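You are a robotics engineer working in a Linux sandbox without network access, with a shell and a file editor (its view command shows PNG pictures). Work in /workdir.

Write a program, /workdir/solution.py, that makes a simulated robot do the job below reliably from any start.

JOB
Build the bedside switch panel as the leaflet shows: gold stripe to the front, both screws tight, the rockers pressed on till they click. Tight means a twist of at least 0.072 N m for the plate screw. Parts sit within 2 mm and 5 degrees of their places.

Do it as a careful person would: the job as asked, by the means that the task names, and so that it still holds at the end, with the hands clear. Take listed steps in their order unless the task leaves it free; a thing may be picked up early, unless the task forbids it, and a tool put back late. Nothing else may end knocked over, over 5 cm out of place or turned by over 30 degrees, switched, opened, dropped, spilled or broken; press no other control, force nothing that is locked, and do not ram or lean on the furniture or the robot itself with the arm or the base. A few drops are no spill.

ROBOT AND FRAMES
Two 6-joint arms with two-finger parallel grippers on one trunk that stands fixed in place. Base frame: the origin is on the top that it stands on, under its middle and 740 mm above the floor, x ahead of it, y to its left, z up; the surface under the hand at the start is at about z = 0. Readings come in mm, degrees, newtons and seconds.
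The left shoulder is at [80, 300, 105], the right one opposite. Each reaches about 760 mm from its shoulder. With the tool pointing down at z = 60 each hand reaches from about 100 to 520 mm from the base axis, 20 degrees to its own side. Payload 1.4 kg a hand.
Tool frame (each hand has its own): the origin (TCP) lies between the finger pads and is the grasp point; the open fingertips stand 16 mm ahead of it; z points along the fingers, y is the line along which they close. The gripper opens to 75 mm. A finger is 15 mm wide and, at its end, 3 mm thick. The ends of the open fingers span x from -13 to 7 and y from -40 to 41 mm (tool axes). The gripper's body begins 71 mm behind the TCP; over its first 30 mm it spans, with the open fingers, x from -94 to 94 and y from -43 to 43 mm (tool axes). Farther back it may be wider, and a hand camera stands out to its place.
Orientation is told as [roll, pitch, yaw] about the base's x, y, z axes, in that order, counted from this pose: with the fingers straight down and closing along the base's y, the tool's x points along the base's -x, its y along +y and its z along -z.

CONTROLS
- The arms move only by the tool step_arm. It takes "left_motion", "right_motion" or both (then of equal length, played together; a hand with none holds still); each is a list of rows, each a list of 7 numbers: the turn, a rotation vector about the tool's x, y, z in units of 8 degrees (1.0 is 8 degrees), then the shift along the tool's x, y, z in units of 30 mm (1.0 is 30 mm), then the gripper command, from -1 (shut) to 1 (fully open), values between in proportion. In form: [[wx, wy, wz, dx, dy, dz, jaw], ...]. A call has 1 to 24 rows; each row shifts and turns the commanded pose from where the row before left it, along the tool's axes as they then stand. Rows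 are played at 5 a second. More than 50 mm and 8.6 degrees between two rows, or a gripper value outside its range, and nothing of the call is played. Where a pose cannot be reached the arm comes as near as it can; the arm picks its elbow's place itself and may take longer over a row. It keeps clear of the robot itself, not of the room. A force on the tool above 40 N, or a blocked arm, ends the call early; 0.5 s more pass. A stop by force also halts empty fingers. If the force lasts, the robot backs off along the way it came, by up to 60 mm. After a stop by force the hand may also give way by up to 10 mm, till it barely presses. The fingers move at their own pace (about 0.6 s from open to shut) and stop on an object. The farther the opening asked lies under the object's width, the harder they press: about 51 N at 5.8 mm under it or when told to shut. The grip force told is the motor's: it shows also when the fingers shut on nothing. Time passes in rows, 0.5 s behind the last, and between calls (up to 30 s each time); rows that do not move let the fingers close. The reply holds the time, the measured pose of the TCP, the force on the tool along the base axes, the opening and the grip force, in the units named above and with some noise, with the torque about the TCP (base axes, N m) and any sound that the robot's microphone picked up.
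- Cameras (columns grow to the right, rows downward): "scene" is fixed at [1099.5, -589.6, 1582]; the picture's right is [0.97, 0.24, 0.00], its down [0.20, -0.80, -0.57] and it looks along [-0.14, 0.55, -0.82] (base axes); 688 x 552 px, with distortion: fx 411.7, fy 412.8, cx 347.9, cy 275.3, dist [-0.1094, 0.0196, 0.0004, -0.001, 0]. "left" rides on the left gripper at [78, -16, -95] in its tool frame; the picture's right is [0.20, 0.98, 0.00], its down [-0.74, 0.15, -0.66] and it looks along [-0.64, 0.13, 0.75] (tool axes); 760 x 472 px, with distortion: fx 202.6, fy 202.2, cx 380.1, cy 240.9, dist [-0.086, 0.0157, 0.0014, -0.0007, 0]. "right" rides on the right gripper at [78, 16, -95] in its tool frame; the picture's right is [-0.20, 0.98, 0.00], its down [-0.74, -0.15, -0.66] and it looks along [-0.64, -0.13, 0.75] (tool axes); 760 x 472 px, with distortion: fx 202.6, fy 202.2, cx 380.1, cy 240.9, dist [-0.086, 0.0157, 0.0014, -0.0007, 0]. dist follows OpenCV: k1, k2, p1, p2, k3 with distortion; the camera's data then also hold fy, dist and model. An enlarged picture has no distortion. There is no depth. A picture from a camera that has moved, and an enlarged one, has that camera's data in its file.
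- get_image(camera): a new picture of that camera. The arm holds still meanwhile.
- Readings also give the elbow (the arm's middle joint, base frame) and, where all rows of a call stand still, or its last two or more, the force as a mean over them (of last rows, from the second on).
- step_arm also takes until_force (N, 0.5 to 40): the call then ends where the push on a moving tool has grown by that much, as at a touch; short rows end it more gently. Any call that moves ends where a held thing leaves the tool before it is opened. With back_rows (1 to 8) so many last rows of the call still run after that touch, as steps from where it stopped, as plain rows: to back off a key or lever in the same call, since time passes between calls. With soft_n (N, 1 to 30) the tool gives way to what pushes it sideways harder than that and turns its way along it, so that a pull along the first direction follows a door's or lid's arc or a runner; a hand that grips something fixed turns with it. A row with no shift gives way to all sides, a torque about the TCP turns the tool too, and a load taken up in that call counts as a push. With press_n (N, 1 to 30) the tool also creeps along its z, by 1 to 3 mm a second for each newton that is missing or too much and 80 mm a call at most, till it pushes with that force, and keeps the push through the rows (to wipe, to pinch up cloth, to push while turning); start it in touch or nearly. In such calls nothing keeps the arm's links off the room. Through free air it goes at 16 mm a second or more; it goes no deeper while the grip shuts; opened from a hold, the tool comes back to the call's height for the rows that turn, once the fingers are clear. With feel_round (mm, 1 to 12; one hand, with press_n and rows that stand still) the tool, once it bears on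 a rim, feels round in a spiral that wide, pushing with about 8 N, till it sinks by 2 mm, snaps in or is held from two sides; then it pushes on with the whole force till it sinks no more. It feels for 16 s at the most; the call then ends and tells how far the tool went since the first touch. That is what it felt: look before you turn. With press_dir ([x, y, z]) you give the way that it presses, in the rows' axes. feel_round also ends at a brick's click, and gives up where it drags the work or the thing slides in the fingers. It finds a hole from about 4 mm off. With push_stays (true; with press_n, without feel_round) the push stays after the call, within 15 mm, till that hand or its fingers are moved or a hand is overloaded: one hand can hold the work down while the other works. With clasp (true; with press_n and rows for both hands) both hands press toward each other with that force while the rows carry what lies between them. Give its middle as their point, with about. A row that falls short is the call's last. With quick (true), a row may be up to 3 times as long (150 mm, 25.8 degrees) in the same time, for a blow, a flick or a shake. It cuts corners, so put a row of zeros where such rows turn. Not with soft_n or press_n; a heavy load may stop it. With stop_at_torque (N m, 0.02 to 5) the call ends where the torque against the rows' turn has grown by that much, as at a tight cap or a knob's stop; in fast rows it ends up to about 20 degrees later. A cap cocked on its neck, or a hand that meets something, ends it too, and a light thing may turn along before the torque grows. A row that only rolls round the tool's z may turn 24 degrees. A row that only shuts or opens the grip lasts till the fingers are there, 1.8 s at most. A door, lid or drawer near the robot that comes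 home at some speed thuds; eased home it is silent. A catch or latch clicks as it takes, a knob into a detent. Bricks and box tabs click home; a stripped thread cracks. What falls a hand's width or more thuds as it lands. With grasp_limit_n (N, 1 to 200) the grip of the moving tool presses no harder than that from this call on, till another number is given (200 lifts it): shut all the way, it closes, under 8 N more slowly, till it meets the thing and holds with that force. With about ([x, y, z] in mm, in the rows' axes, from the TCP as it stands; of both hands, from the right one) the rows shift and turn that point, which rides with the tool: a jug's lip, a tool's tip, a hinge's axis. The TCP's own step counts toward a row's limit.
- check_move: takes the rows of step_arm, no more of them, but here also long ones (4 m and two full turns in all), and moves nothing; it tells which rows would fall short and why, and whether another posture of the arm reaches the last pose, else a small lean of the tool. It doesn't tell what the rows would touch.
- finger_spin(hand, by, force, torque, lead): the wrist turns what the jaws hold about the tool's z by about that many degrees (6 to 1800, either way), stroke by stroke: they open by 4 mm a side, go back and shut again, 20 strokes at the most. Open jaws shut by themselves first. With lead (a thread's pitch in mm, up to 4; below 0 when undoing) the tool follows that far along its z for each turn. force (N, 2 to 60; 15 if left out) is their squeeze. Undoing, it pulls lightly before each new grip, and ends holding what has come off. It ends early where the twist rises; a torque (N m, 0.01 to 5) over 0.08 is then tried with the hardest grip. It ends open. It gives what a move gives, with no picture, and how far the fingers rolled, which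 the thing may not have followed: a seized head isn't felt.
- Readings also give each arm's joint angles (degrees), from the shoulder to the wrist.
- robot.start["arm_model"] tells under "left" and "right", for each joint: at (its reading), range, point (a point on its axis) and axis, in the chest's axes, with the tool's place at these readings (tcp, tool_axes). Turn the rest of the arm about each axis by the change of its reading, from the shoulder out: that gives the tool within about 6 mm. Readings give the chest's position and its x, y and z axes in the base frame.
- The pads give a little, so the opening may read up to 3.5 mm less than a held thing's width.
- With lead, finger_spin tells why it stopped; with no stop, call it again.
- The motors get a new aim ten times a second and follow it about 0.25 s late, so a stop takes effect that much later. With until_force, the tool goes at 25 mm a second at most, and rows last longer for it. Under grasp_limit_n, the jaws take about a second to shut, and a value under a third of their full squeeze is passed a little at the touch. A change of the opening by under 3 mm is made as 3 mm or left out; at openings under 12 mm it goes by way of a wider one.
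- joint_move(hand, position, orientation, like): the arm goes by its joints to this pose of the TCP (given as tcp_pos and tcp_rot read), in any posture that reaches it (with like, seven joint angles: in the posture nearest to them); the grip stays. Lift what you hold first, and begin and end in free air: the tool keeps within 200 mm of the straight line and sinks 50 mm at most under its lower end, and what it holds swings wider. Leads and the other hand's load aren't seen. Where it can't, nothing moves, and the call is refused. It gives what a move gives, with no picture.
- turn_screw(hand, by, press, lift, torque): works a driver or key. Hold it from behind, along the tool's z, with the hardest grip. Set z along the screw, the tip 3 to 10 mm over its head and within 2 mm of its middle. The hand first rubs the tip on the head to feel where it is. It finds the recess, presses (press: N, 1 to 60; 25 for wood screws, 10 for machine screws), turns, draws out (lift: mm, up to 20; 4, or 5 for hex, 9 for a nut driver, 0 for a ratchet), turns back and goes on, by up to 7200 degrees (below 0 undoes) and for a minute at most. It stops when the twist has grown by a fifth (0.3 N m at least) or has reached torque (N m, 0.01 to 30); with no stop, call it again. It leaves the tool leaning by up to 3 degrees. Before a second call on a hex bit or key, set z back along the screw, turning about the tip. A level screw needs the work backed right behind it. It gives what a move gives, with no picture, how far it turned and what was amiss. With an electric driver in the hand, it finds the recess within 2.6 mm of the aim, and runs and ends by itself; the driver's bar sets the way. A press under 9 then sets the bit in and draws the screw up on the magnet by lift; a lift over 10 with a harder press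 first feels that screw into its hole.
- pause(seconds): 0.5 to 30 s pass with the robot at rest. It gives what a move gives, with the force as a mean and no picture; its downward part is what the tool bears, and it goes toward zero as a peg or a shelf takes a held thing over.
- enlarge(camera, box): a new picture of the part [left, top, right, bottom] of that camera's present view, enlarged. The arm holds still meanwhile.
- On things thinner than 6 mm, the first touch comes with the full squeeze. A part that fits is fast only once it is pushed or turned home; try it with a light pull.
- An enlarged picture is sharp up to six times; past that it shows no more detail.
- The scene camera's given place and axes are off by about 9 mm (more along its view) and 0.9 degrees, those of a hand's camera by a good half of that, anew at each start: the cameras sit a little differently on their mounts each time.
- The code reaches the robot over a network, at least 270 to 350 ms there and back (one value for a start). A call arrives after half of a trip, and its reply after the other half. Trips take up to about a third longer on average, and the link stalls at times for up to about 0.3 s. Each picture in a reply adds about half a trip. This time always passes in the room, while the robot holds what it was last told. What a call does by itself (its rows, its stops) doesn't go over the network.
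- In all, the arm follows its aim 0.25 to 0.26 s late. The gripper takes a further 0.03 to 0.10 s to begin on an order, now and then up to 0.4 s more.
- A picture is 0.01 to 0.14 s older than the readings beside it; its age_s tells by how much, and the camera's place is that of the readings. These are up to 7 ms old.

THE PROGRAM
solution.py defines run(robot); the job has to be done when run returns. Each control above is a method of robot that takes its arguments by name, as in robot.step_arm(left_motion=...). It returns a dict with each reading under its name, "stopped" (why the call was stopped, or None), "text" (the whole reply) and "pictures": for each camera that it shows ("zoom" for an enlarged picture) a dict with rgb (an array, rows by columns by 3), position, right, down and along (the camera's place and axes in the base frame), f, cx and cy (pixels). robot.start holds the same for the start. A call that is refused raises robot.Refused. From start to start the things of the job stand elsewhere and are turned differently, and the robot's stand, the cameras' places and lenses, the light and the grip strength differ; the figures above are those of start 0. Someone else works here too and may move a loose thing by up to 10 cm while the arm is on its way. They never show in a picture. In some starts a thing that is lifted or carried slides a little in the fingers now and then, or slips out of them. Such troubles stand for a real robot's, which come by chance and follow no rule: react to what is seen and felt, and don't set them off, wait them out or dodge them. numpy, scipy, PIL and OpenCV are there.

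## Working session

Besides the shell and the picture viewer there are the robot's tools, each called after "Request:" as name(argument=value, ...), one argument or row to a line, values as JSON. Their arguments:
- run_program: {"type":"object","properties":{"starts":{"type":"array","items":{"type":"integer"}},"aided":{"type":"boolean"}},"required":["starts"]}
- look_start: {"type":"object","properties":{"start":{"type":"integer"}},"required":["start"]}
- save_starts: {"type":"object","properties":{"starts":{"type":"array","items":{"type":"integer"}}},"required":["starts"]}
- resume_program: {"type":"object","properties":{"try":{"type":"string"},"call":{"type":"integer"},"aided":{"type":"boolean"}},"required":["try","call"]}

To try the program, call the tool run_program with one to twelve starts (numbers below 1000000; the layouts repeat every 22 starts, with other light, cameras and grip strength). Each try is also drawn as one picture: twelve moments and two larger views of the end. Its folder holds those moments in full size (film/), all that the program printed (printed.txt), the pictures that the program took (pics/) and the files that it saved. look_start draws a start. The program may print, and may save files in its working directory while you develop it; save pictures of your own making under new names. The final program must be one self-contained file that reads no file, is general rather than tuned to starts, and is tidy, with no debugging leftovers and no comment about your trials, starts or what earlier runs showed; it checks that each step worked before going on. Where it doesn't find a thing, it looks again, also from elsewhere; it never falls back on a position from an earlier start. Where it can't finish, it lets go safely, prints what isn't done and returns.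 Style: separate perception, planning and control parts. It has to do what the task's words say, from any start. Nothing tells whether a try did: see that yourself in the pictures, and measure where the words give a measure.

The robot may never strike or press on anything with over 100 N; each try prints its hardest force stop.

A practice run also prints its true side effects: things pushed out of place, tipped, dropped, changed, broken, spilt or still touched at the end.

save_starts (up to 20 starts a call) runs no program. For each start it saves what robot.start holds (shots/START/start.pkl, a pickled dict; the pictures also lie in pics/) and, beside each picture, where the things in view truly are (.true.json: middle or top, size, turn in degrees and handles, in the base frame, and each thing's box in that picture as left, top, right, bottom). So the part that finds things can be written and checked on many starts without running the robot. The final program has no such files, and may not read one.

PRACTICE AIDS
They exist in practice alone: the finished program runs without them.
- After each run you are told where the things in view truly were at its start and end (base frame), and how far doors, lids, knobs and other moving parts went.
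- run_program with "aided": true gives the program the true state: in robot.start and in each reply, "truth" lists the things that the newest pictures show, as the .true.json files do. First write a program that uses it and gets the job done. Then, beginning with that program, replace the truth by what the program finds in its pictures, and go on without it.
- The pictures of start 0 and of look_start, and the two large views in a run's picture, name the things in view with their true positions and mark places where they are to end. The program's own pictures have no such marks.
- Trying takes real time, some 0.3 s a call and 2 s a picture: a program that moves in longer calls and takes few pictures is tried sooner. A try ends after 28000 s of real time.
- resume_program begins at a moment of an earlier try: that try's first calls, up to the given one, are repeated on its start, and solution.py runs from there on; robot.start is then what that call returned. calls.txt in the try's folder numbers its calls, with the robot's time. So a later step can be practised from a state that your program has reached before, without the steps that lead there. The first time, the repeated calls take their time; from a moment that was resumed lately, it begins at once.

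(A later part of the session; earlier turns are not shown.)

```bash
cd /workdir && cat src/arm.py src/bench.py
```

```text
# ======================================================================================
# Control: one arm with its camera
# ======================================================================================


class Trouble(Exception):
    """A step did not go as it should."""


class Shot:
    """Pictures taken from one posture of an arm."""

    def __init__(self, q, lag, pictures):
        self.q, self.lag, self.pictures, self.camera = q, lag, pictures, None


class Arm:
    """Moves in true poses: it allows for the calibration and leads each joint through its friction."""

    FRICTION = np.array([0.42, 1.5, 0.9, 0.9, 0.9, 0.9])
    STIFFNESS = np.radians([80.0, 80.0, 80.0, 10.0, 10.0, 10.0])
    LEAST_STEP = np.array([0.08, 0.08, 0.15, 0.05, 0.07, 0.12])

    def __init__(self, robot, side):
        self.robot, self.side = robot, side
        self.kinematics = Kinematics(side)
        self.body = Body(self.kinematics)
        self.note(robot.start)
        self.frame = Picture(robot.start["pictures"][side])
        self.calibration = Calibration(self.kinematics, inv(self.kinematics.forward(self.q)) @ self.frame.told)
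        self.survey = Survey(self.calibration)
        self.command, self.in_step, self.opening = self.q, False, self.width
        self.leads = np.array([-self.FRICTION, self.FRICTION])
        self.load, self.strain = np.zeros((0, 4)), np.zeros(6)

    def note(self, reply):
        def reading(name):
            return reply[f"{self.side}_{name}"]
        self.q = self.kinematics.inverse(reading_pose(reading("tcp_pos"), reading("tcp_rot")))[0]
        self.width, self.force = reading("width"), np.array(reading("wrist_force"))
        self.stopped, self.text = reply.get("stopped"), reply.get("text", "")

    @property
    def lag(self):
        return self.command - self.q

    @property
    def tool(self):
        return self.calibration.tool(self.q, self.lag)

    def room(self, q, obstacles, width, load=None):
        """The arm's clearance at these joint readings."""
        true = q + self.calibration.error(q, np.zeros(6))
        return self.body.clearance(true, width, obstacles, self.load if load is None else load, self.calibration.seat)

    def reaches(self, T, obstacles, width, rise=0.0, spare=0.0, load=None):
        """Whether the tool can stand at T, and `rise` above it, with some room to spare."""
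        back, offsets = inv(self.calibration.seat), self.calibration.values[0]
        postures = []
        for dz in {0.0, rise}:
            q, left = self.kinematics.inverse(back @ shifted(T, (0, 0, dz)))
            low, high = Kinematics.LOW + np.maximum(offsets, 0), Kinematics.HIGH + np.minimum(offsets, 0)
            if min((q - low).min(), (high - q).min(), (left - 8.0) * 0.7) < 2.0 + spare:
                return False
            postures.append(q)
        load = self.load if load is None else load
        return all(self.body.clearance(q, width, obstacles, load, self.calibration.seat) > spare for q in postures)

    # ---- pictures

    def aim(self, shot):
        """Place a shot's pictures by the present calibration."""
        tool = self.calibration.tool(shot.q, shot.lag)
        shot.camera = tool @ self.calibration.lens
        for picture in shot.pictures:
            picture.pose, picture.hidden_by = shot.camera, [(hand_shape(max(self.width, 0)), tool)]
        return shot

    def look(self, *regions):
        """One picture for each region: an enlargement round its points, or the whole view for None."""
        pictures = []
        self.frame.pose = self.tool @ self.calibration.lens
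        for points in regions:
            if points is None:
                data = self.robot.get_image(camera=self.side)["pictures"][self.side]
            else:
                uv = self.frame.project(points)
                low = np.clip(uv.min(0) - 3, 0, self.frame.size - 40)
                high = np.clip(uv.max(0) + 3, low + 40, self.frame.size)
                data = self.robot.enlarge(camera=self.side, box=[int(v) for v in (*low, *high)])["pictures"]["zoom"]
            pictures.append(Picture(data))
        self.q = self.kinematics.inverse(pictures[-1].told @ inv(self.calibration.mount))[0]
        return self.aim(Shot(self.q, self.lag, pictures))

    # ---- commands

    def resume(self):
        """Make the commanded pose known again; the hand must be in free air."""
        if not self.in_step:
            T = self.kinematics.forward(self.q)
            self.command = self.q
            self.note(self.robot.joint_move(hand=self.side, position=T[:3, 3].tolist(),
                                            orientation=reading_angles(T).tolist()))
            self.in_step = True

    def send(self, commands, **options):
        """Play commanded joint angles, one row each or as many as their step needs. False if it was stopped."""
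        rows, last = [], self.command
        for q in commands:
            a, b = self.kinematics.forward(last), self.kinematics.forward(q)
            v = twist(inv(a) @ b)
            count = int(max(np.linalg.norm(v[:3]) / 46, np.linalg.norm(v[3:]) / 8.2)) + 1
            for i in range(count):
                v = twist(inv(blend(a, b, i / count)) @ blend(a, b, (i + 1) / count))
                rows.append([*(v[3:] / 8).tolist(), *(v[:3] / 30).tolist(), float(np.clip(self.opening / 37.5 - 1, -1, 1))])
            last = q
        for part in np.array_split(np.array(rows), -(-len(rows) // 24)):
            self.note(self.robot.step_arm(**{f"{self.side}_motion": part.tolist()}, **options))
            if self.stopped:
                self.command, self.strain, self.in_step = self.q, np.zeros(6), False
                return False
        self.command = last
        return True

    def drive(self, path, speed, strains=None, **options):
        """Follow joint angles at about `speed` mm a row, slowing toward the end; `strains` lead them against a load."""
        loaded = strains is not None
        strains = np.broadcast_to(strains if loaded else 0.0, np.shape(path))
        path, strains = np.vstack([self.q, path]), np.vstack([strains[:1], strains])
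        length = row_cost(self.kinematics, path)
        marks, step = [length[-1]], min(speed, 2.0)
        while marks[-1] > step:
            marks.append(marks[-1] - step)
            step = min(speed, 2.2 * step, max(marks[-1] / 1.6, 6.0))
        lead = np.clip(self.lag - self.strain, *self.leads)
        at, commands, run, before = self.q.copy(), [], np.zeros(6), self.strain
        for i, mark in enumerate(marks[::-1]):
            q = np.array([np.interp(mark, length, column) for column in path.T])
            step = (q - at) * (np.abs(q - at) > self.LEAST_STEP)
            lead = np.where(step == 0, lead, self.leads[(step > 0) * 1, range(6)])
            run = np.where(step * run < 0, step, run + step)
            at = np.where(np.abs(run) > self.LEAST_STEP, q, at)
            self.strain = np.array([np.interp(mark, length, column) for column in strains.T])
            fading = max(0.0, 1 - (i + 1) / min(3, len(marks)))
            commands.append(np.clip(at + lead + self.strain + fading * (before - self.strain), Kinematics.LOW - 1, Kinematics.HIGH + 1))
        done = self.send(commands + commands[-1:], **options)
        for j in np.flatnonzero((done and not loaded) & (np.abs(run) > 1.5) & (np.abs(self.lag - lead) < 0.6)):
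            self.leads[int(run[j] > 0), j] += 0.25 * (self.lag[j] - lead[j])
        return done

    def travel(self, T, obstacles, speed=36.0):
        """Go to a pose through free air."""
        self.resume()
        way = find_way(self.q, self.calibration.joints(T), lambda q: self.room(q, obstacles, max(self.width, self.opening)))
        if way is None:
            raise Trouble(f"the {self.side} arm has no free way")
        if not self.drive(way, speed):
            raise Trouble(f"the {self.side} arm {self.stopped}")

    def glide(self, T, speed=8.0, push=None, **options):
        """Go straight to a pose; `push` is a force to give on the way and the point of the tool that gives it."""
        here = self.calibration.tool(self.q)
        count = int(np.linalg.norm(T[:3, 3] - here[:3, 3]) / 8) + 2
        way = np.array([self.calibration.joints(blend(here, T, t)) for t in np.linspace(0, 1, count)])
        return self.drive(way[1:], speed, push and [self.bias(*push, q) for q in way[1:]], **options)

    def land(self, T, start, point, within):
        """Go from `start` to a pose in free air, and over again till a point of the tool is this close (sideways, in height)."""
        aim = T
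        for attempt in range(4):
            self.glide(start, 12)
            self.glide(aim, 6)
            miss = self.miss(T, point)[:3]
            self.robot.note('land', miss=miss)
            if np.hypot(*miss[:2]) < within[0] + 0.3 * attempt and abs(miss[2]) < within[1] + 0.3 * attempt:
                break
            aim = shifted(aim, 0.7 * miss)

    def miss(self, T, point):
        """Shift of a point of the tool, and turn, that are still to go."""
        here = self.tool
        return np.r_[apply(T, point) - apply(here, point), rotvec(T[:3, :3] @ here[:3, :3].T)]

    def jacobian(self, point, q=None):
        q = self.q if q is None else q
        pivots, axes, tool = self.kinematics.frames(q + self.calibration.error(q, self.lag))
        return turning(pivots, axes, apply(tool, point))

    def bias(self, load, point, q=None):
        """How far the command must lead the joints for a point of the tool to give this force (and moment, N mm)."""
        J = self.jacobian(point, q)
        return (J[:3] * 180 / np.pi).T @ load[:3] / 1000 / self.STIFFNESS + J[3:len(load)].T @ load[3:] / 1000 / self.STIFFNESS

    def give(self, direction):
        """Millimetres that the fingertips give way along a direction for each newton."""
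        return direction @ self.jacobian(TIP)[:3] @ self.bias(direction, TIP)

    def bear(self, forces, point):
        """Give these forces, one a row, with a point of the tool that is in touch or nearly."""
        strains = [self.bias(np.array(force, float), point) for force in forces]
        leads = [np.where(s > 0, self.leads[1], -self.leads[0]) * np.tanh(s / 0.7) for s in strains]
        self.strain = strains[-1]
        return self.send([self.q + s + lead for s, lead in zip(strains, leads)])

    def fingers(self, opening, **options):
        self.opening = opening
        return self.send([self.command] * 2, **options)


# ======================================================================================
# Control: looking at things and pushing the box
# ======================================================================================


class Bench:
    """Both arms and the table."""

    REST = np.array([-4.0, 8.0, 78.0, 72.0, 90.0, 0.0])

    def __init__(self, robot):
        self.robot, self.scene, self.yard = robot, Scene(), None
        self.arms = self.left, self.right = Arm(robot, "left"), Arm(robot, "right")
        self.active, self.box_moves, self.friction = None, 0, Pushes.DRAG

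    def use(self, arm):
        """Clear the table for this arm."""
        if self.active not in (None, arm):
            self.park(self.active)
        self.active = arm
        return arm

    def park(self, arm):
        arm.travel(arm.calibration.tool(self.REST), self.scene.obstacles())

    def face(self, arm, points, distances, skip=0):
        """Take the hand to where its camera sees these points well."""
        obstacles = self.scene.obstacles()
        for T in viewpoints(arm.calibration, arm.frame, arm.q, points, distances):
            if arm.reaches(T, obstacles, max(arm.width, arm.opening), spare=6):
                skip -= 1
                if skip < 0:
                    return arm.travel(T, obstacles)
        raise Trouble("there is no place to look from")

    def see_box(self, arm, shift, turn, guesses=()):
        """Find the box again, up to `shift` mm and `turn` degrees from where it is thought to be or from other guesses."""
        scene, shape = self.scene, self.scene.assembly_shape()
        rim = apply(scene.box, [(x, y, 40) for x in np.linspace(-140, 140, 7) for y in both(56)])
        for attempt in range(3):
            self.face(arm, rim, (190, 240, 300), skip=8 * attempt)
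            shot = arm.look(None)
            offsets = lattice(x=(shift, 3), y=(shift, 3), z=(3, 3), yaw=(turn, 1.5))
            for guess in (scene.box, *guesses):
                fit = locate(shape, guess, shot.pictures, offsets, 2.5, [shift, shift, 3, 0.7, 0.7, turn])
                self.robot.note('box', guess=scene.box, fit=fit.pose, support=fit.support, amount=fit.amount)
                if fit.support > 0.55 and fit.amount > 40:
                    key = ("box", self.box_moves)
                    arm.survey.add(key, 0.0, shot, fit)
                    arm.survey.adjust()
                    scene.box = flat_pose(*arm.survey.places[key][:2, 3], 0, yaw_of(arm.survey.places[key]))
                    return
            shift, turn = 1.5 * shift, 1.5 * turn
        raise Trouble("the box is not where it was")

    def push(self, push):
        """Make one push and see what came of it; False if no arm can make it."""
        scene, pushes = self.scene, self.yard.pushes
        length, first = pushes.length[push], scene.box
        last = placed(carried(state_of(first), pushes.result[push]))
        before, around, assembly = scene.obstacles(), scene.surroundings(), scene.assembly()
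        for arm, way, normals in self.yard.strokes(push):
            start = shifted(way[0], -8 * normals[0])
            later = around.joined(assembly, shifted(last, 5 * normals[-1]))
            if arm.reaches(start, before, 0, rise=30, spare=1) and arm.reaches(way[-1], later, 0, rise=30):
                break
        else:
            return False
        self.use(arm).opening = 0
        arm.travel(shifted(start, 30 * Z), before)
        arm.glide(start, 14)
        self.box_moves += 1
        share = 1 / np.hypot(1, pushes.lever[push] / pushes.SPIN)
        force, done = 0.8 * self.friction * share, 0
        log = []
        for stop in ((3, 6) if length > 50 else (6,)) + (6, 6):
            path = [arm.calibration.joints(T) for T in way[min(done, stop):stop + 1]]
            if not arm.drive(path, 10, [arm.bias(force * normals[stop], TIP, q) for q in path]):
                break
            short, done = arm.miss(way[stop], TIP)[:3] @ normals[stop], stop + 1
            log.append((stop / 6, arm.tool, arm.lag, arm.force, force, short))
            force = np.clip(force + 0.9 * short / arm.give(normals[stop]), 0, 20)
            if stop == 6 and short < 2.5:
                self.friction += 0.4 * (force / share - self.friction)
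                break
        reached = arm.tool
        away = shifted(pose(reached[:3, 3], way[-1][:3, :3]), -8 * normals[-1])
        arm.glide(away, 12)
        arm.glide(shifted(away, 30 * Z), 20)
        self.robot.note('push', before=first, after=last, touch=way[0], end=way[-1], reached=reached, push=push, side=arm.side, log=log,
                        point=pushes.point[push], normal=pushes.normal[push], way=pushes.normal[push], length=length)
        scene.box = last
        self.see_box(arm, 10 + 0.12 * length, 4 + 0.05 * length, [blend(first, last, t) for t in (0.66, 0.33, 0)])
        return True

    def drag(self, station):
        """Pinch a wall of the open box and draw it toward a station, as far as one grip allows."""
        scene, opening = self.scene, WALL + 12
        route = self.yard.route(state_of(scene.box), station.state)
        arm, grip, count = self.yard.hold_for(route, opening)
        if arm is None:
            return False
        self.use(arm).opening = opening
        arm.travel(shifted(scene.box @ grip.pose, 35 * Z), scene.obstacles())
        arm.glide(scene.box @ grip.pose, 12)
        arm.fingers(0, grasp_limit_n=200)
        self.box_moves += 1
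        held = inv(arm.tool) @ scene.box
        log = [];first=scene.box
        stops = [*range(5, count - 3, 8), count - 1]
        for begin, end in zip([0] + stops + stops[-1:] * 2, stops + stops[-1:] * 2):
            state = state_of(arm.tool @ held)
            if begin == end and np.linalg.norm(wrap(route[end] - state) * (1, 1, 2)) < 5:
                break
            states = np.vstack([state, route[min(begin + 1, end):end + 1]])
            path = [arm.calibration.joints(placed(s) @ inv(held)) for s in states[1:]]
            loads = [friction(a, b) for a, b in zip(states, states[1:])]
            strains = [arm.bias(self.friction * load, held[:3, 3], q) for load, q in zip(loads, path)]
            if not arm.drive(path, 10, strains):
                break
            short = wrap(route[end] - state_of(arm.tool @ held))
            gives = arm.jacobian(held[:3, 3]) @ arm.bias(loads[-1], held[:3, 3])
            work = loads[-1][[0, 1, 5]] * (1, 1, np.pi / 180)
            self.friction = np.clip(self.friction + 0.6 * (work @ short) / (work @ gives[[0, 1, 5]]), 3, 20)
            log.append((begin, end, short, self.friction, arm.width, arm.lag, arm.force, arm.tool @ held))
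        scene.box = placed(state_of(arm.tool @ held))
        arm.glide(arm.tool)
        arm.fingers(opening)
        arm.glide(shifted(arm.tool, 35 * Z), 15)
        self.robot.note('drag', before=first, after=scene.box, goal=route[count - 1], side=arm.side, log=log, grip=(grip.turn, grip.lean, grip.centre), count=(count, len(route)))
        self.see_box(arm, 18, 9)
        return True

    def move_box(self, station):
        barred, pushes = [], self.yard.pushes
        for _ in range(40):
            state = state_of(self.scene.box)
            if station.miss(state) < 1:
                return
            if self.scene.holds(COVER) or not self.drag(station):
                push, _ = self.yard.plan(state, station.miss, barred)
                if push is None:
                    break
                alike = (pushes.point == pushes.point[push]).all(1) & (pushes.length >= pushes.length[push])
                barred = [] if self.push(push) else barred + list(np.flatnonzero(alike))
        raise Trouble("the box can't be brought to where it is needed")
```

```bash
cd /workdir && cat src/build.py src/devlog.py tmp/aid.py tmp/x0.py tmp/x5.py tmp/x6.py tmp/x7.py mkx.sh
```

```text
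# ======================================================================================
# Control: building the panel
# ======================================================================================


class Builder(Bench):
    """Takes the parts up and fits them."""

    def sight(self, arm, thing, shift=5.0, turn=5.0):
        """Where a loose thing lies as the arm's camera sees it from here, or None."""
        kind = thing.kind
        large = kind in (GRID, COVER)
        shot = arm.look(None if large else apply(thing.pose, kind.corners + np.sign(kind.corners - 1e-3) * (shift + 2, shift + 2, 2)))
        fit = spot(arm.calibration, shot, kind.shape, thing.pose, shift, turn)
        self.robot.note('sight', kind=kind.name, guess=thing.pose, fit=fit.pose, support=fit.support, amount=fit.amount, camera=shot.camera, tool=arm.tool, width=arm.width)
        if fit.support < 0.4 or fit.amount < 25:
            return None
        seen = inv(shot.camera) @ fit.pose
        arm.survey.add(thing.key, thing.pose[2, 3], shot, fit)
        arm.survey.adjust()
        T = arm.aim(shot).camera @ seen
        thing.pose = flat_pose(*T[:2, 3], thing.pose[2, 3], yaw_of(T))
        return flat_pose(*T[:3, 3], yaw_of(T))

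    def in_hand(self, arm, thing, held, shot, shift):
        """The held thing's pose in the tool's frame, or None where it does not show."""
        tool = shot.camera @ inv(arm.calibration.lens)
        fit = spot_held(shot, thing.kind.shape, tool, held, shift)
        self.robot.note('held', kind=thing.kind.name, guess=tool @ held, fit=fit.pose, support=fit.support, amount=fit.amount, camera=shot.camera, tool=tool, width=arm.width)
        return inv(tool) @ fit.pose if fit.support > 0.35 and fit.amount > 20 else None

    def pick(self, arm, thing, grip):
        """Take a thing up and return its pose in the tool's frame."""
        handling = Handling(self.scene, arm, thing)
        self.use(arm).opening = handling.opening(grip, thing.pose)
        arm.travel(self.above(arm, thing.pose @ grip.pose, 30), self.scene.obstacles())
        T = self.sight(arm, thing)
        if T is None:
            raise Trouble(f"the {thing.kind.name} is not where it was")
        arm.land(T @ grip.pose, self.above(arm, T @ grip.pose, 12), TIP, (2.0, 1.0))
        arm.fingers(0, grasp_limit_n=200)
        held = grip.squared(inv(arm.tool) @ T)
        if abs(arm.width - grip.width + 1.5) > 3.5:
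            raise Trouble(f"the {thing.kind.name} was not gripped {arm.width} {grip.width}")
        thing.key = object()
        arm.load = np.c_[apply(held, thing.kind.skin), np.full(len(thing.kind.skin), 2.0)]
        arm.glide(self.above(arm, arm.tool, 35), 12)
        large = thing.kind in (GRID, COVER)
        shot = arm.look(None if large else apply(arm.tool @ held, thing.kind.corners * 1.2 - (0, 0, 2)))
        held = self.in_hand(arm, thing, held, shot, 3.0)
        if held is None:
            raise Trouble(f"the {thing.kind.name} is not in the hand")
        return held

    def above(self, arm, T, height):
        """The pose over T, by this height or as near to it as the arm reaches."""
        while height > 10 and arm.kinematics.margin(arm.kinematics.forward(arm.calibration.joints(shifted(T, height * Z)))) < 1.5:
            height -= 2
        return shifted(T, height * Z)

    def release(self, arm, opening, rise=30):
        arm.fingers(opening)
        arm.load = NO_LOAD
        arm.glide(self.above(arm, arm.tool, rise), 12)

    def set_down(self, arm, thing, held, grip, T):
        obstacles = self.scene.obstacles(thing)
        arm.travel(self.above(arm, T @ inv(held), 25), obstacles)
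        arm.glide(shifted(T @ inv(held), -1.5 * Z), 8)
        now = arm.tool @ held
        thing.pose = flat_pose(*now[:2, 3], T[2, 3], yaw_of(now))
        self.release(arm, min(grip.width + 12, 75))

    def fetch(self, arm, thing, seat):
        cost, placing, first, staging = Handling(self.scene, arm, thing).choose(seat, self.scene.box)
        if placing is None:
            raise Trouble(f"the {thing.kind.name} can't be brought to its place")
        self.robot.note('choice', kind=thing.kind.name, cost=cost, grip=(placing.grip.turn, placing.grip.lean, placing.grip.centre, placing.short), first=first and (first.turn, first.lean), staging=staging)
        if first is not None:
            self.set_down(arm, thing, self.pick(arm, thing, first), first, staging)
        return placing, self.pick(arm, thing, placing.grip)

    def aim_at(self, arm, thing, held, seat, box, shift):
        """From over the seat: the box's pose as the camera sees it, and the thing's pose in the hand."""
        kind = thing.kind
        if kind in (GRID, COVER):
            shot = arm.look(None)
        else:
            near = np.vstack([apply(box @ seat, kind.corners * (1, 1, 0) + np.sign(kind.corners) * (14, 10, 0) + kind.entry * Z),
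                              apply(arm.tool @ held, kind.corners)])
            shot = arm.look(near)
        held = self.in_hand(arm, thing, held, shot, 1.0)
        if held is None:
            raise Trouble(f"the {kind.name} is not in the hand")
        shape = Shape().add(self.scene.assembly_shape(), inv(seat))
        fit = spot(arm.calibration, shot, shape, box @ seat, shift, 1.0, [(kind.shape, arm.tool @ held)])
        self.robot.note('seat', kind=kind.name, guess=box @ seat, fit=fit.pose, support=fit.support, amount=fit.amount, camera=shot.camera, tool=arm.tool, width=arm.width, held=held, seat=seat, cov=fit.covariance,
                        inside=[(t.kind.name, t.seat) for t in self.scene.things if t.seat is not None])
        if fit.support < 0.35:
            raise Trouble("the box is not where it was")
        return fit.pose @ inv(seat), held

    def insert(self, arm, thing, placing, held):
        """Lower a held thing into its seat; returns the box's pose as the arm sees it, and the thing's in the hand."""
        kind, seat, box = thing.kind, placing.seat, self.scene.box

        def over(height, side=np.zeros(3)):
            return shifted(box @ seat @ kind.dipped(side @ seat[:3, :3]) @ inv(held), height * Z)

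        def offset():
            return apply(inv(box), (arm.tool @ held)[:3, 3]) - seat[:3, 3]

        first = np.array([-1.0, 1.0, 0]) * (kind.plug is not None)
        arm.travel(self.above(arm, over(kind.entry, first), 18), self.scene.obstacles(thing))
        box, held = self.aim_at(arm, thing, held, seat, box, 6)
        for attempt in range(8):
            side = first * (1, (-1) ** (attempt // 2), 0)
            arm.land(over(kind.entry + 4, side), self.above(arm, over(kind.entry + 4, side), 10), held[:3, 3], (1.5, 2.0))
            box, held = self.aim_at(arm, thing, held, seat, box, 1.5)
            short, point = Handling(self.scene, arm, thing).short(seat @ inv(held), arm.width), held[:3, 3]
            log = [offset()]
            arm.glide(over(kind.entry - 2, side), 4)
            log.append(offset())
            if side.any():
                way = box[:3, :3] @ (side * (2.5, 3.2, 0))
                arm.bear([-2 * Z, -3 * Z, -Z], point)
                arm.bear([0.6 * way - 2 * Z, way - 2 * Z, way - 2 * Z, way - 4 * Z, 0.6 * way - 4 * Z, 0.2 * way - 3 * Z], point)
            log.append(offset())
            arm.glide(over(short - 1), 3, (-2 * Z, point))
            log.append(offset())
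            if offset()[2] > short + 1.5:
                arm.bear([-4 * Z, -6 * Z, -6 * Z, -3 * Z], point)
            arm.bear([-Z, 0 * Z], point)
            log.append(offset())
            entered = offset()[2] < max(short + 2.5, kind.entry - min(4.5, 0.6 * kind.entry))
            self.robot.note('insert', kind=kind.name, log=np.array(log), short=short)
            if entered:
                return box, held
        raise Trouble(f"the {kind.name} does not go in")

import pickle as _pickle, os as _os
class Rec:
    """dev: wraps the robot and records all replies"""
    def __init__(self, robot):
        self._r = robot; self.start = robot.start; self.Refused = robot.Refused; self.n = 0
        self._f = open('rec.pkl', 'wb'); self._save('start', {}, robot.start)
    def _save(self, name, kw, r):
        d = dict(r)
        if d.get('pictures'):
            d['pictures'] = {c: {k: (cv2.imencode('.png', v, [cv2.IMWRITE_PNG_COMPRESSION, 1])[1] if k == 'rgb' else v) for k, v in p.items()} for c, p in d['pictures'].items()}
        _pickle.dump((self.n, name, kw, d, time.time()), self._f); self._f.flush()
    def note(self, what, **kw):
        _pickle.dump((self.n, 'note:' + what, kw, {}, time.time()), self._f); self._f.flush()
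    def __getattr__(self, name):
        def call(**kw):
            self.n += 1
            r = self._last = getattr(self._r, name)(**kw)
            self._save(name, kw, r)
            return r
        return call
class _P(_pickle.Pickler):
    def persistent_id(self,o):
        if isinstance(o,Rec): return ('robot',)
        if isinstance(o,Kind): return ('kind',[k for k,v in globals().items() if v is o and k.isupper()][0])
        if isinstance(o,Grip):
            for k,v in globals().items():
                if isinstance(v,Kind) and k.isupper() and o in v.grips: return ('grip',k,v.grips.index(o))
        if isinstance(o,type) and globals().get(o.__name__) is o: return ('class',o.__name__)
def checkpoint(robot,*state):
    with open(f'ck_{robot.n}.pkl','wb') as f: _P(f).dump(state)
def restore(robot,data):
    import io
    class U(_pickle.Unpickler):
        def persistent_load(self,p):
            return robot if p[0]=='robot' else globals()[p[1]].grips[p[2]] if p[0]=='grip' else globals()[p[1]]
    return U(io.BytesIO(data)).load()

KINDS={k.name:k for k in (TERMINAL,GRID,SWITCH,JACK,SOCKET,COVER,ROCKER)}
def tpose(t): return flat_pose(t['centre'][0],t['centre'][1],t['foot_top_z'][0],t['yaw'])
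def aided_scene(truth,leaflet):
    s=Scene();s.leaflet=leaflet
    for t in truth:
        if t['name']=='wall box': s.box=tpose(t)
        elif t['name'] in KINDS: s.things.append(Thing(KINDS[t['name']],tpose(t)))
    g=[t for t in s.things if t.kind is GRID][0].pose
    dy=-50 if g[1,3]<-345 else 0
    s.trays=[flat_pose(475.5,315+dy,0,90),g@pose((0,36.5,-14))]
    s.things+=[Thing(SCREW,flat_pose(375,y+dy,4,0)) for y in (326,368)]
    s.fixtures=[(pose((372,422+dy,0)),both(17),both(17),(0,47)),(pose((372,422+dy,0)),both(12),both(12),(0,137)),(pose((375,347+dy,0)),both(11),both(35),(0,16)),(pose((250,560,0)),both(150),both(95),(0,80))]
    return s
def stations(yard):
    return dict(R0=Station(yard,0,{1:(7,6),2:(14,10)}),L0=Station(yard,0,{0:(12,9),2:(20,14)}),M90=Station(yard,90,{2:(26,12),1:(30,15)}))

def tool(p,yaw=0,lean=0,swing=0):
    return pose(p,rot('z',yaw)@rot('y',-lean)@rot('x',swing)@DOWN)
def quick_cal(b,a,TR):
    side=a.side;sg=a.kinematics.sign;c=a.calibration;a.resume();ob=b.scene.obstacles();b.use(a)
    p=a.tool[:3,3];a.glide(tool((p[0]+20,p[1],190),0,15),30);S=[]
    for T in (tool((430,sg*300,220),0,25),tool((430,sg*260,200),-sg*40,20),pose((470,sg*250,200),rot('y',-20)@rot('z',-sg*100)@DOWN),pose((490,sg*200,200),rot('z',-sg*20)@rot('y',-20)@rot('x',-sg*20)@rot('z',-sg*100)@DOWN)):
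        a.travel(T,ob);S.append(a.look(None))
    for o in S: o.pictures[0].pose=c.lens;o.pictures[0].hidden_by=[]
    f=locate(hand_shape(75),np.eye(4),[o.pictures[0] for o in S],lattice(x=(9,3),y=(9,1.5),z=(9,3)),1.5,[5,5,5,.7,.7,.7])
    a.survey.add_fingers(c.lens,f);a.survey.adjust()
    SH={'wall box':box_shape(),'grid frame':grid_shape(),'cover plate':cover_shape()}
    todo=[(0,'grid frame'),(1,'grid frame'),(1,'cover plate'),(0,'cover plate'),(2,'cover plate'),(2,'grid frame'),(3,'wall box'),(0,'wall box'),(1,'wall box')] if side=='right' else [(3,'wall box'),(0,'wall box'),(1,'wall box'),(2,'wall box')]
    for j,(i,name) in enumerate(todo):
        o=a.aim(S[i]);T=a.survey.places.get(name,TR[name])
        sd=np.sqrt(np.diag(c.doubt(o.q,o.lag,T[:3,3])))
        off=lattice(x=(27,3),y=(27,3),z=(16,4),yaw=(4,2),roll=(3,3),pitch=(3,3)) if j==0 else lattice(x=(15,2.5),y=(15,2.5),z=(6,3),yaw=(3,1.5))
        f=locate(SH[name],T,o.pictures,off,2.5,[20]*3+[5]*3 if j==0 else np.maximum(sd*2,[8,8,2,.5,.5,2]))
        if f.support>.45 and f.amount>25: a.survey.add(name,TR[name][2,3],o,f);a.survey.adjust()
    return [a.aim(o).pictures[0] for o in S]
def aided_start(robot,cls):
    b=cls(robot);TR={t['name']:tpose(t) for t in robot.start['truth']}
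    b.scene=aided_scene(robot.start['truth'],flat_pose(305,0,0,90))
    P=quick_cal(b,b.left,TR)+quick_cal(b,b.right,TR)
    f=locate(leaflet_shape(),flat_pose(305,0,0,90),P,lattice(x=(20,4),y=(60,4),yaw=(6,1.5)),3,[50,50,.3,.1,.1,5])
    b.scene.leaflet=flat_pose(*f.pose[:2,3],0,yaw_of(f.pose));print('leaflet',state_of(f.pose).round(),round(f.support,2))
    b.yard=Yard(b.scene,b.arms)
    return b
def resumed(robot,path):
    st=restore(robot,open(path,'rb').read());return st
def check(b,arm,thing,box):
    kind=thing.kind;T=box@thing.seat
    shot=arm.look(None if kind in(GRID,COVER) else apply(T,kind.corners*1.5))
    f=spot(arm.calibration,shot,kind.shape,T,2,3)
    b.robot.note('check',kind=kind.name,guess=T,fit=f.pose,support=f.support,amount=f.amount,camera=shot.camera,tool=arm.tool,width=arm.width)
def fit_part(b,arm,kind,i,extra=None):
    sc=b.scene
    thing=min([t for t in sc.things if t.kind is kind and t.seat is None],key=lambda t:t.pose[1,3])
    placing,held=b.fetch(arm,thing,kind.seats[i])
    box,held=b.insert(arm,thing,placing,held)
    if extra: extra(box,held)
    thing.seat=placing.seat;b.release(arm,placing.grip.width+(4 if placing.short else 8))
    check(b,arm,thing,box);checkpoint(b.robot,b);print(kind.name,i,'done at',b.robot.n)
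def heard(t): return [l for l in t.split('\n') if not l.startswith(('left','right','chest','time'))]

def at129(robot):
    robot=Rec(robot);robot.n=129;b,=resumed(robot,'/workdir/runs/015_start0/ck_129.pkl');sc=b.scene
    fresh=aided_scene([dict(name='grid frame',centre=(519,-310),foot_top_z=(14,),yaw=91)],None);sc.fixtures=fresh.fixtures
    for t in sc.things:
        if t.kind is SWITCH and t.seat is not None: t.seat=shifted(t.seat,1.9*Z)
        if t.kind is SCREW: t.pose=shifted(t.pose,(1,3,0))
    return robot,b
def spin(b,arm,**kw):
    r=b.robot.finger_spin(hand=arm.side,**kw);arm.note(r);arm.command=arm.q;arm.in_step=False;arm.opening=arm.width
    print('spin',kw,r['time_s'],heard(r['text']),arm.width,r['left_torque']);return r
def run(robot):
    robot,b=at129(robot);ST=stations(b.yard);sc=b.scene;arm=b.left
    try:
        for i in range(2,5): fit_part(b,b.left,SWITCH,i)
        fit_part(b,b.left,JACK,0)
        fit_part(b,b.left,SOCKET,0)
        b.move_box(ST['M90']);checkpoint(robot,b);print('M90',robot.n)
        fit_part(b,b.right,COVER,0)
        b.use(arm);b.see_box(arm,8,4)
        thing=min([t for t in sc.things if t.kind is SCREW],key=lambda t:t.pose[1,3])
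        placing,held=b.fetch(arm,thing,SCREW.seats[1]);checkpoint(robot,b,thing,placing,held)
        box,held=b.insert(arm,thing,placing,held);checkpoint(robot,b,thing,placing,held,box);print('screw in',robot.n)
        near=apply(box@placing.seat,[(-15,-15,10),(15,15,10),(-15,15,30),(15,-15,30)])
        off=lambda:apply(inv(box@placing.seat),apply(arm.tool,TIP)).round(1)
        arm.look(near);print(off())
        for k in range(3):
            spin(b,arm,by=360,force=15,lead=0.8);print(off());arm.look(near)
    except Trouble as e: print(e)
def run(robot):
    robot,b=at129(robot);sc=b.scene;arm=b.use(b.left)
    for i in range(2):
        thing=min([t for t in sc.things if t.kind is ROCKER and t.seat is None],key=lambda t:t.pose[1,3])
        placing,held=b.fetch(arm,thing,ROCKER.seats[i]);seat=placing.seat;box=sc.box
        over=lambda h:shifted(box@seat@inv(held),h*Z)
        off=lambda:apply(inv(box),(arm.tool@held)[:3,3]).round(1)-seat[:3,3]
        arm.travel(b.above(arm,over(4),18),sc.obstacles(thing));box,held=b.aim_at(arm,thing,held,seat,box,6)
        arm.land(over(9),over(18),held[:3,3],(1,1.5));box,held=b.aim_at(arm,thing,held,seat,box,1.5);print(off())
        arm.glide(over(-3),3);print('down',off())
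        near=apply(box@seat,[(x,y,z) for x in(-30,30) for y in(-35,35) for z in(0,12)])
        arm.look(near)
        if i==1:
            arm.fingers(placing.grip.width+8);arm.load=NO_LOAD;arm.glide(shifted(arm.tool,25*Z));arm.look(near)
            R=arm.tool[:3,:3];T=pose(apply(box@seat,(0,0,11)),R)@pose((-3,0,-15.7));arm.fingers(0)
            arm.land(shifted(T,7*Z),shifted(T,18*Z),TIP,(1.5,2));arm.glide(shifted(T,-1*Z),3);off=lambda:apply(inv(box@seat),apply(arm.tool,(3,0,15.7))).round(1);print('touch',off())
        for F in (3,6,10,14,18,24,30):
            arm.bear([-(F-1.5)*Z,-F*Z,-F*Z,-F*Z],held[:3,3] if i==0 else TIP);print(F,off(),arm.force,heard(arm.text))
            if 'click' in arm.text: break
        arm.bear([-F*Z*k for k in(.6,.3,.1,0)],held[:3,3]);print('relaxed',off());arm.look(near)
        thing.seat=seat;b.release(arm,placing.grip.width+8);check(b,arm,thing,box)
    print([k for k in robot._last if not k.startswith(('left','right'))])
#!/bin/bash
cat src/geom.py src/vision.py src/parts.py src/things.py src/calib.py src/plan.py src/plan2.py src/plan3.py src/arm.py src/bench.py $(ls src/build.py 2>/dev/null) src/devlog.py tmp/aid.py tmp/x0.py "$@" > solution.py; python3 -m pyflakes solution.py 2>/dev/null | head; python3 -c "import solution"
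```

```bash
cd /workdir && sed -n '/^def at129/,$p' runs/026_start0/solution.py | tail -50; cat tmp/z7.py; cat tmp/base.py; cat tmp/a1.py; cat tmp/a2.py; cat tmp/p1.py; cat dev.py show.py; ls runs/027_start0 shots/0 shots/0/pics
```

```text
    for t in sc.things:
        if t.kind is SWITCH and t.seat is not None: t.seat=shifted(t.seat,1.9*Z)
        if t.kind is SCREW: t.pose=shifted(t.pose,(1,3,0))
    return robot,b
def upright(axis,yaw,height):
    return pose(axis+(height+15.7)*Z,rot('z',yaw)@DOWN)@pose((1,0,0))
def run(robot):
    robot,b=at129(robot);sc=b.scene;arm=b.use(b.left);ENTRY=5.0
    thing=min([t for t in sc.things if t.kind is SCREW],key=lambda t:t.pose[1,3]);thing.pose=flat_pose(376,327,4,0)
    seat=SCREW.seats[0];axis=(sc.box@seat)[:3,3];ob=sc.obstacles()
    ok=[y for y in range(-180,181,10) if arm.reaches(upright(axis,y,17.5),ob,20,rise=20,spare=1)];print(axis.round(),ok)
    arm.opening=22;arm.travel(upright(thing.pose[:3,3],0,45),ob)
    B=flat_pose(376,348,4,90);shot=arm.look(apply(B,[(x,y,z) for x in(-42,10) for y in(-18,18) for z in(0,28)]))
    f=spot(arm.calibration,shot,block_shape(),B,4,4);print('block',difference(f.pose,B).round(1),f.support)
    S=f.pose@pose((-21,0,0));g=refine(SCREW.shape,pose(S[:3,3]),shot.pictures,[.5,.5,.05,.05,.05,.05],[(block_shape(),f.pose)],reach=1);print('screw',difference(g.pose,pose(S[:3,3])).round(1),g.support)
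    S=g.pose;arm.land(upright(S[:3,3],0,17.5),upright(S[:3,3],0,29),TIP,(1.2,1));arm.fingers(0,grasp_limit_n=200)
    held=inv(arm.tool)@S;held[1,3]=0;print('held',held[:3,3].round(1),arm.width)
    arm.load=np.c_[apply(held,SCREW.skin),np.full(len(SCREW.skin),2.0)];arm.glide(shifted(arm.tool,30*Z),8)
    def refit(held):
        tool=arm.tool;near=np.vstack([apply(tool@held,SCREW.corners*(2,2,1.1)),apply(sc.box@seat,[(x,y,5) for x in(-15,40) for y in(-32,32)])]) if np.linalg.norm(tool[:2,3]-axis[:2])<20 else apply(tool@held,SCREW.corners*(3,3,1.2))
        shot=arm.look(near);tool=shot.camera@inv(arm.calibration.lens)
        g=locate(SCREW.shape,tool@held,shot.pictures,lattice(x=(2,.5),y=(2,.5)),.5,[2,2,.03,.05,.05,.05]);h=locate(SCREW.shape,g.pose,shot.pictures,lattice(),.5,[2,2,2,5,5,.05])
        robot.note('held',kind='screw',guess=tool@held,fit=g.pose,support=g.support,amount=g.amount,camera=shot.camera,tool=tool,width=arm.width);print(' free',difference(h.pose,g.pose).round(1),round(g.support,2),round(h.support,2))
        return shot,inv(tool)@g.pose
    shot,held=refit(held)
    hi=max(ok[:1]+[y for y in ok if y<=ok[0]+130]);lo=ok[0];box=sc.box
    turn=lambda:pose(R=rot('z',hi))
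    over=lambda h:shifted(pose((box@seat)[:3,3],rot('z',hi))@inv(held),h*Z)
    off=lambda:apply(inv(box@seat),(arm.tool@held)[:3,3]).round(1)
    arm.travel(over(ENTRY+18),ob)
    for k in range(6):
        arm.land(over(ENTRY+3),over(ENTRY+11),held[:3,3],(.9,1.2))
        shot,held=refit(held)
        f=spot(arm.calibration,shot,Shape().add(sc.assembly_shape(),inv(seat)),box@seat,3,1,[(SCREW.shape,arm.tool@held)]);print(' seat',difference(f.pose,box@seat).round(1),round(f.support,2));box=f.pose@inv(seat)
        a=off();arm.glide(over(ENTRY-3.5),3);print(k,a,off())
        if off()[2]<ENTRY-1.8: break
    else: return
    arm.glide(over(-3),3);print('down',off());axis=(box@seat)[:3,3]
    near=apply(box@seat,[(x,y,z) for x in(-14,14) for y in(-14,14) for z in(5,28)])
    def roll(a,c,h,push):
        path=[arm.calibration.joints(upright(axis,y,h)) for y in np.linspace(a,c,15)[1:]]
        return arm.drive(path,38,[arm.bias(-push*Z,TIP,q) for q in path] if push else None)
    tip=lambda:(apply(arm.tool,(-1,0,15.7))-axis).round(1)
    h=tip()[2];t0=0
    for k in range(14):
        roll(hi,lo,h,2.5);r=robot._last;print(k,r['time_s'],'tip',tip(),'lag6',arm.lag[5].round(2),'tq',r['left_torque'][2],'F',r['left_wrist_force'],arm.width,r['left_grasp_force'],r.get('sound'))
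        arm.fingers(18);h=15.7-k*.1
        roll(lo,hi,h,0);e=tip()
        if k%2==0: arm.look(near)
        arm.fingers(0,grasp_limit_n=20);print('   back',e,tip())
import sys,os,pickle
os.environ['SRC']='geom vision parts things calib plan plan2 plan3 arm bench build devlog'
exec(open('tmp/base.py').read())
b,=restore(None,open('runs/015_start0/ck_129.pkl','rb').read());arm=b.left
arm.calibration.values[0]=0
G={l:Grip(0,l,(0,0),8.4,0.3,4.2).pose for l in range(-20,41,10)}
for lf_ in ((298,25,93),(309,25,87),(305,10,90)):
    lf=Scene();lf.leaflet=flat_pose(lf_[0],lf_[1],0,lf_[2]);ob=lf.surroundings();print(lf_)
    for y in (105,115,130,150):
        row=[]
        for x in (340,370,400):
            best=[]
            for l,g in G.items():
                ok=[a for a in range(-180,181,10) if arm.reaches(flat_pose(x,y,55,a)@g,ob,20,spare=2.5) and arm.reaches(flat_pose(x,y,55,a)@g,ob,20,rise=27)]
                runs=np.split(ok,np.flatnonzero(np.diff(ok)>10)+1);r=max(runs,key=len);best.append(f'{(r[-1]-r[0]) if len(r) else 0:3d}')
            row.append(' '.join(best))
        print(y,' | '.join(row))
import sys,pickle,json,os
for f in os.environ.get('SRC','geom vision parts things calib plan').split(): exec(compile(open(f'src/{f}.py').read(),f'src/{f}.py','exec'))
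from dev import *
import vis; vis.TRACE=Trace
from vis import draw,montage
exec(open('tmp/aid.py').read())
LF=pickle.load(open('data/leaf.pkl','rb'))
def truth(st):
    T={}
    for c in ('scene','left','right'):
        for t in json.load(open(f'shots/{st}/pics/000_{c}.true.json'))['things']: T[t['name'],tuple(t['centre'])]=t
    return list(T.values())
def scene_of(st): return aided_scene(truth(st),LF[int(st)%10])
import sys,os
os.environ['SRC']='geom vision parts things calib plan plan2 plan3'
exec(open('tmp/base.py').read())
L=load(sys.argv[1]);lo=int(sys.argv[2]) if len(sys.argv)>2 else 0;hi=int(sys.argv[3]) if len(sys.argv)>3 else 99999
only=sys.argv[4].split(',') if len(sys.argv)>4 else None
f=lambda v:' '.join(f'{x:.1f}' for x in v)
for n,name,kw,r,w in L:
    if not lo<=n<=hi: continue
    if name.startswith('note:'):
        name=name[5:]
        if only and name not in only: continue
        if 'fit' in kw and 'guess' in kw: print(n,name,kw.get('kind','')[:10],'|',f(difference(kw['fit'],kw['guess'])),'| sup',round(kw['support'],2),round(kw['amount']))
        elif name=='choice': print(n,name,kw['kind'],f(kw['grip'][:2]),kw['grip'][2],kw['grip'][3],kw['first'],kw['staging'] is not None and state_of(kw['staging']).round())
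        elif name=='insert': print(n,name,kw['short'],' > '.join(f(v if i==0 else v[:3]) for i,v in enumerate(kw['log'])))
        elif name not in('push','drag'): print(n,name,{k:(np.round(v,1).tolist() if isinstance(v,(np.ndarray,float)) else v) for k,v in kw.items()})
    elif 'text' in r and n:
        t=[l for l in r['text'].split('\n') if not l.startswith(('left','right','chest','time','truth','stops so far')) and l.strip()]
        if t and name not in('enlarge','get_image'): print(n,name,' / '.join(t)[:300])
import sys,os
os.environ['SRC']='geom vision parts things calib plan plan2 plan3'
exec(open('tmp/base.py').read())
KINDS['screw']=SCREW
def overlay(run,ns,cols=3,w=500,out='tmp/m1.png'):
    L=load(run);P={x[0]:x for x in L if x[3].get('pictures')};ims=[]
    for n in ns:
        p=Picture(pic(list(P[n][3]['pictures'].values())[0]));items=[]
        for m,name,kw,r,_ in L:
            if m==n and name.startswith('note:') and 'camera' in kw:
                p.pose=kw['camera'];p.hidden_by=[(hand_shape(max(kw['width'],0)),kw['tool'])]
                k=KINDS.get(kw.get('kind'))
                if name in('note:sight','note:held','note:check'): items.append((k.shape,kw['fit']))
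                elif name=='note:seat':
                    s=Shape().add(BOX.shape)
                    for nm,T in kw['inside']: s.add(KINDS[nm].shape,T)
                    items.append((s,kw['fit']@inv(kw['seat']),[(k.shape,kw['tool']@kw['held'])] if kw.get('held') is not None else []))
                hand=(hand_shape(max(kw['width'],0)),kw['camera']@inv(kw['lens']) if 'lens' in kw else kw['tool'])
        im=draw(p,items,gamma=0.55);cv2.putText(im,str(n),(5,18),0,0.6,(0,255,255),2);ims.append(im)
    cv2.imwrite(out,montage(ims,cols,w))
if __name__=='__main__': overlay(sys.argv[1],[int(a) for a in sys.argv[4:]],int(sys.argv[2]),int(sys.argv[3]))
import os;os.environ['SRC']='geom vision parts things calib plan plan2 arm'
from dev import head;exec(head('tmp/base.py'))
class R: pass
def fake_arms(st):
    r=R();r.start=pickle.load(open(f'shots/{st}/start.pkl','rb'));A=[Arm(r,s) for s in('left','right')]
    return A
def can(yard,push):
    scene=yard.scene;pushes=yard.pushes;state=carried(state_of(scene.box),pushes.result[push]);last=flat_pose(*state[:2],0,state[2])
    before,around,assembly=scene.obstacles(),scene.surroundings(),scene.assembly()
    for arm,way,normals in yard.strokes(push):
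        if arm.reaches(shifted(way[0],-8*normals[0]),before,0,rise=30,spare=1) and arm.reaches(way[-1],around.joined(assembly,shifted(last,5*normals[-1])),0,rise=30): return arm.side[0]
if __name__=='__main__':
  for st in sys.argv[1:]:
    s=scene_of(st);t0=time.time();yard=Yard(s,fake_arms(st));P=yard.pushes
    rng=np.random.default_rng(0)
    for name,put in(((0,1),(TERMINAL,GRID)),((0,0),(SWITCH,JACK,SOCKET)),((90,2),(COVER,)),((0,0),())):
        miss=yard.station(*name);log='';t0=time.time();S0=S=state_of(s.box);barred=[]
        while miss(S)>1 and len(log)<80:
            p,n=yard.plan(S,miss,barred)
            if p is None: log+='FAIL';break
            c=can(yard,p)
            if not c: barred+=list(np.flatnonzero((P.point==P.point[p]).all(1)&(P.length>=P.length[p])));log+='x';continue
            barred=[];L=P.length[p];S=carried(S,P.result[p]+rng.normal(size=3)*(1+.03*L,1+.03*L,.3+.02*L));log+=f'{n}{c}{"i"*int(P.inner[p])} ';s.box=flat_pose(*S[:2],0,S[2])
        print(st,S0.round(),name,log,round(time.time()-t0,1))
        for k in put:
            for t,seat in zip([t for t in s.things if t.kind is k],k.seats): t.seat=seat
import pickle,glob,cv2,numpy as np,os
np.set_printoptions(precision=2,suppress=True,linewidth=190)
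def load(path,pics=False):
    if os.path.isdir(path): path=glob.glob(path+'/**/rec.pkl',recursive=True)[0]
    out=[]
    with open(path,'rb') as f:
        while True:
            try: out.append(pickle.load(f))
            except (EOFError,pickle.UnpicklingError): break
    return out
def pic(p):
    p=dict(p)
    if p['rgb'].ndim<3: p['rgb']=cv2.imdecode(p['rgb'],cv2.IMREAD_COLOR)
    return p
def save(name,rgb): cv2.imwrite(name,rgb[...,::-1])
def head(path):
    return open(path).read().split("\nif __name__")[0]
import sys
from dev import *
from montage import montage
def show(run,ns,cols=3,w=None,out='tmp/m1.png'):
    L={x[0]:x for x in load(run) if x[3].get('pictures')}
    ims=[]
    for n in ns:
        if n not in L: continue
        for c,p in L[n][3]['pictures'].items():
            i=pic(p)['rgb'][...,::-1].copy();cv2.putText(i,f'{n} {c}',(5,18),0,0.55,(0,255,255),1);ims.append(i)
    cv2.imwrite(out,montage(ims,cols,w))
if __name__=='__main__':
    show(sys.argv[1],[int(a) for a in sys.argv[4:]],int(sys.argv[2]),int(sys.argv[3]) or None)
runs/027_start0:
calls.txt
film
film.png
pics
printed.txt
rec.pkl
solution.py

shots/0:
pics
start.pkl

shots/0/pics:
000_left.json
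000_left.png
000_left.true.json
000_right.json
000_right.png
000_right.true.json
000_scene.json
000_scene.png
000_scene.true.json
```

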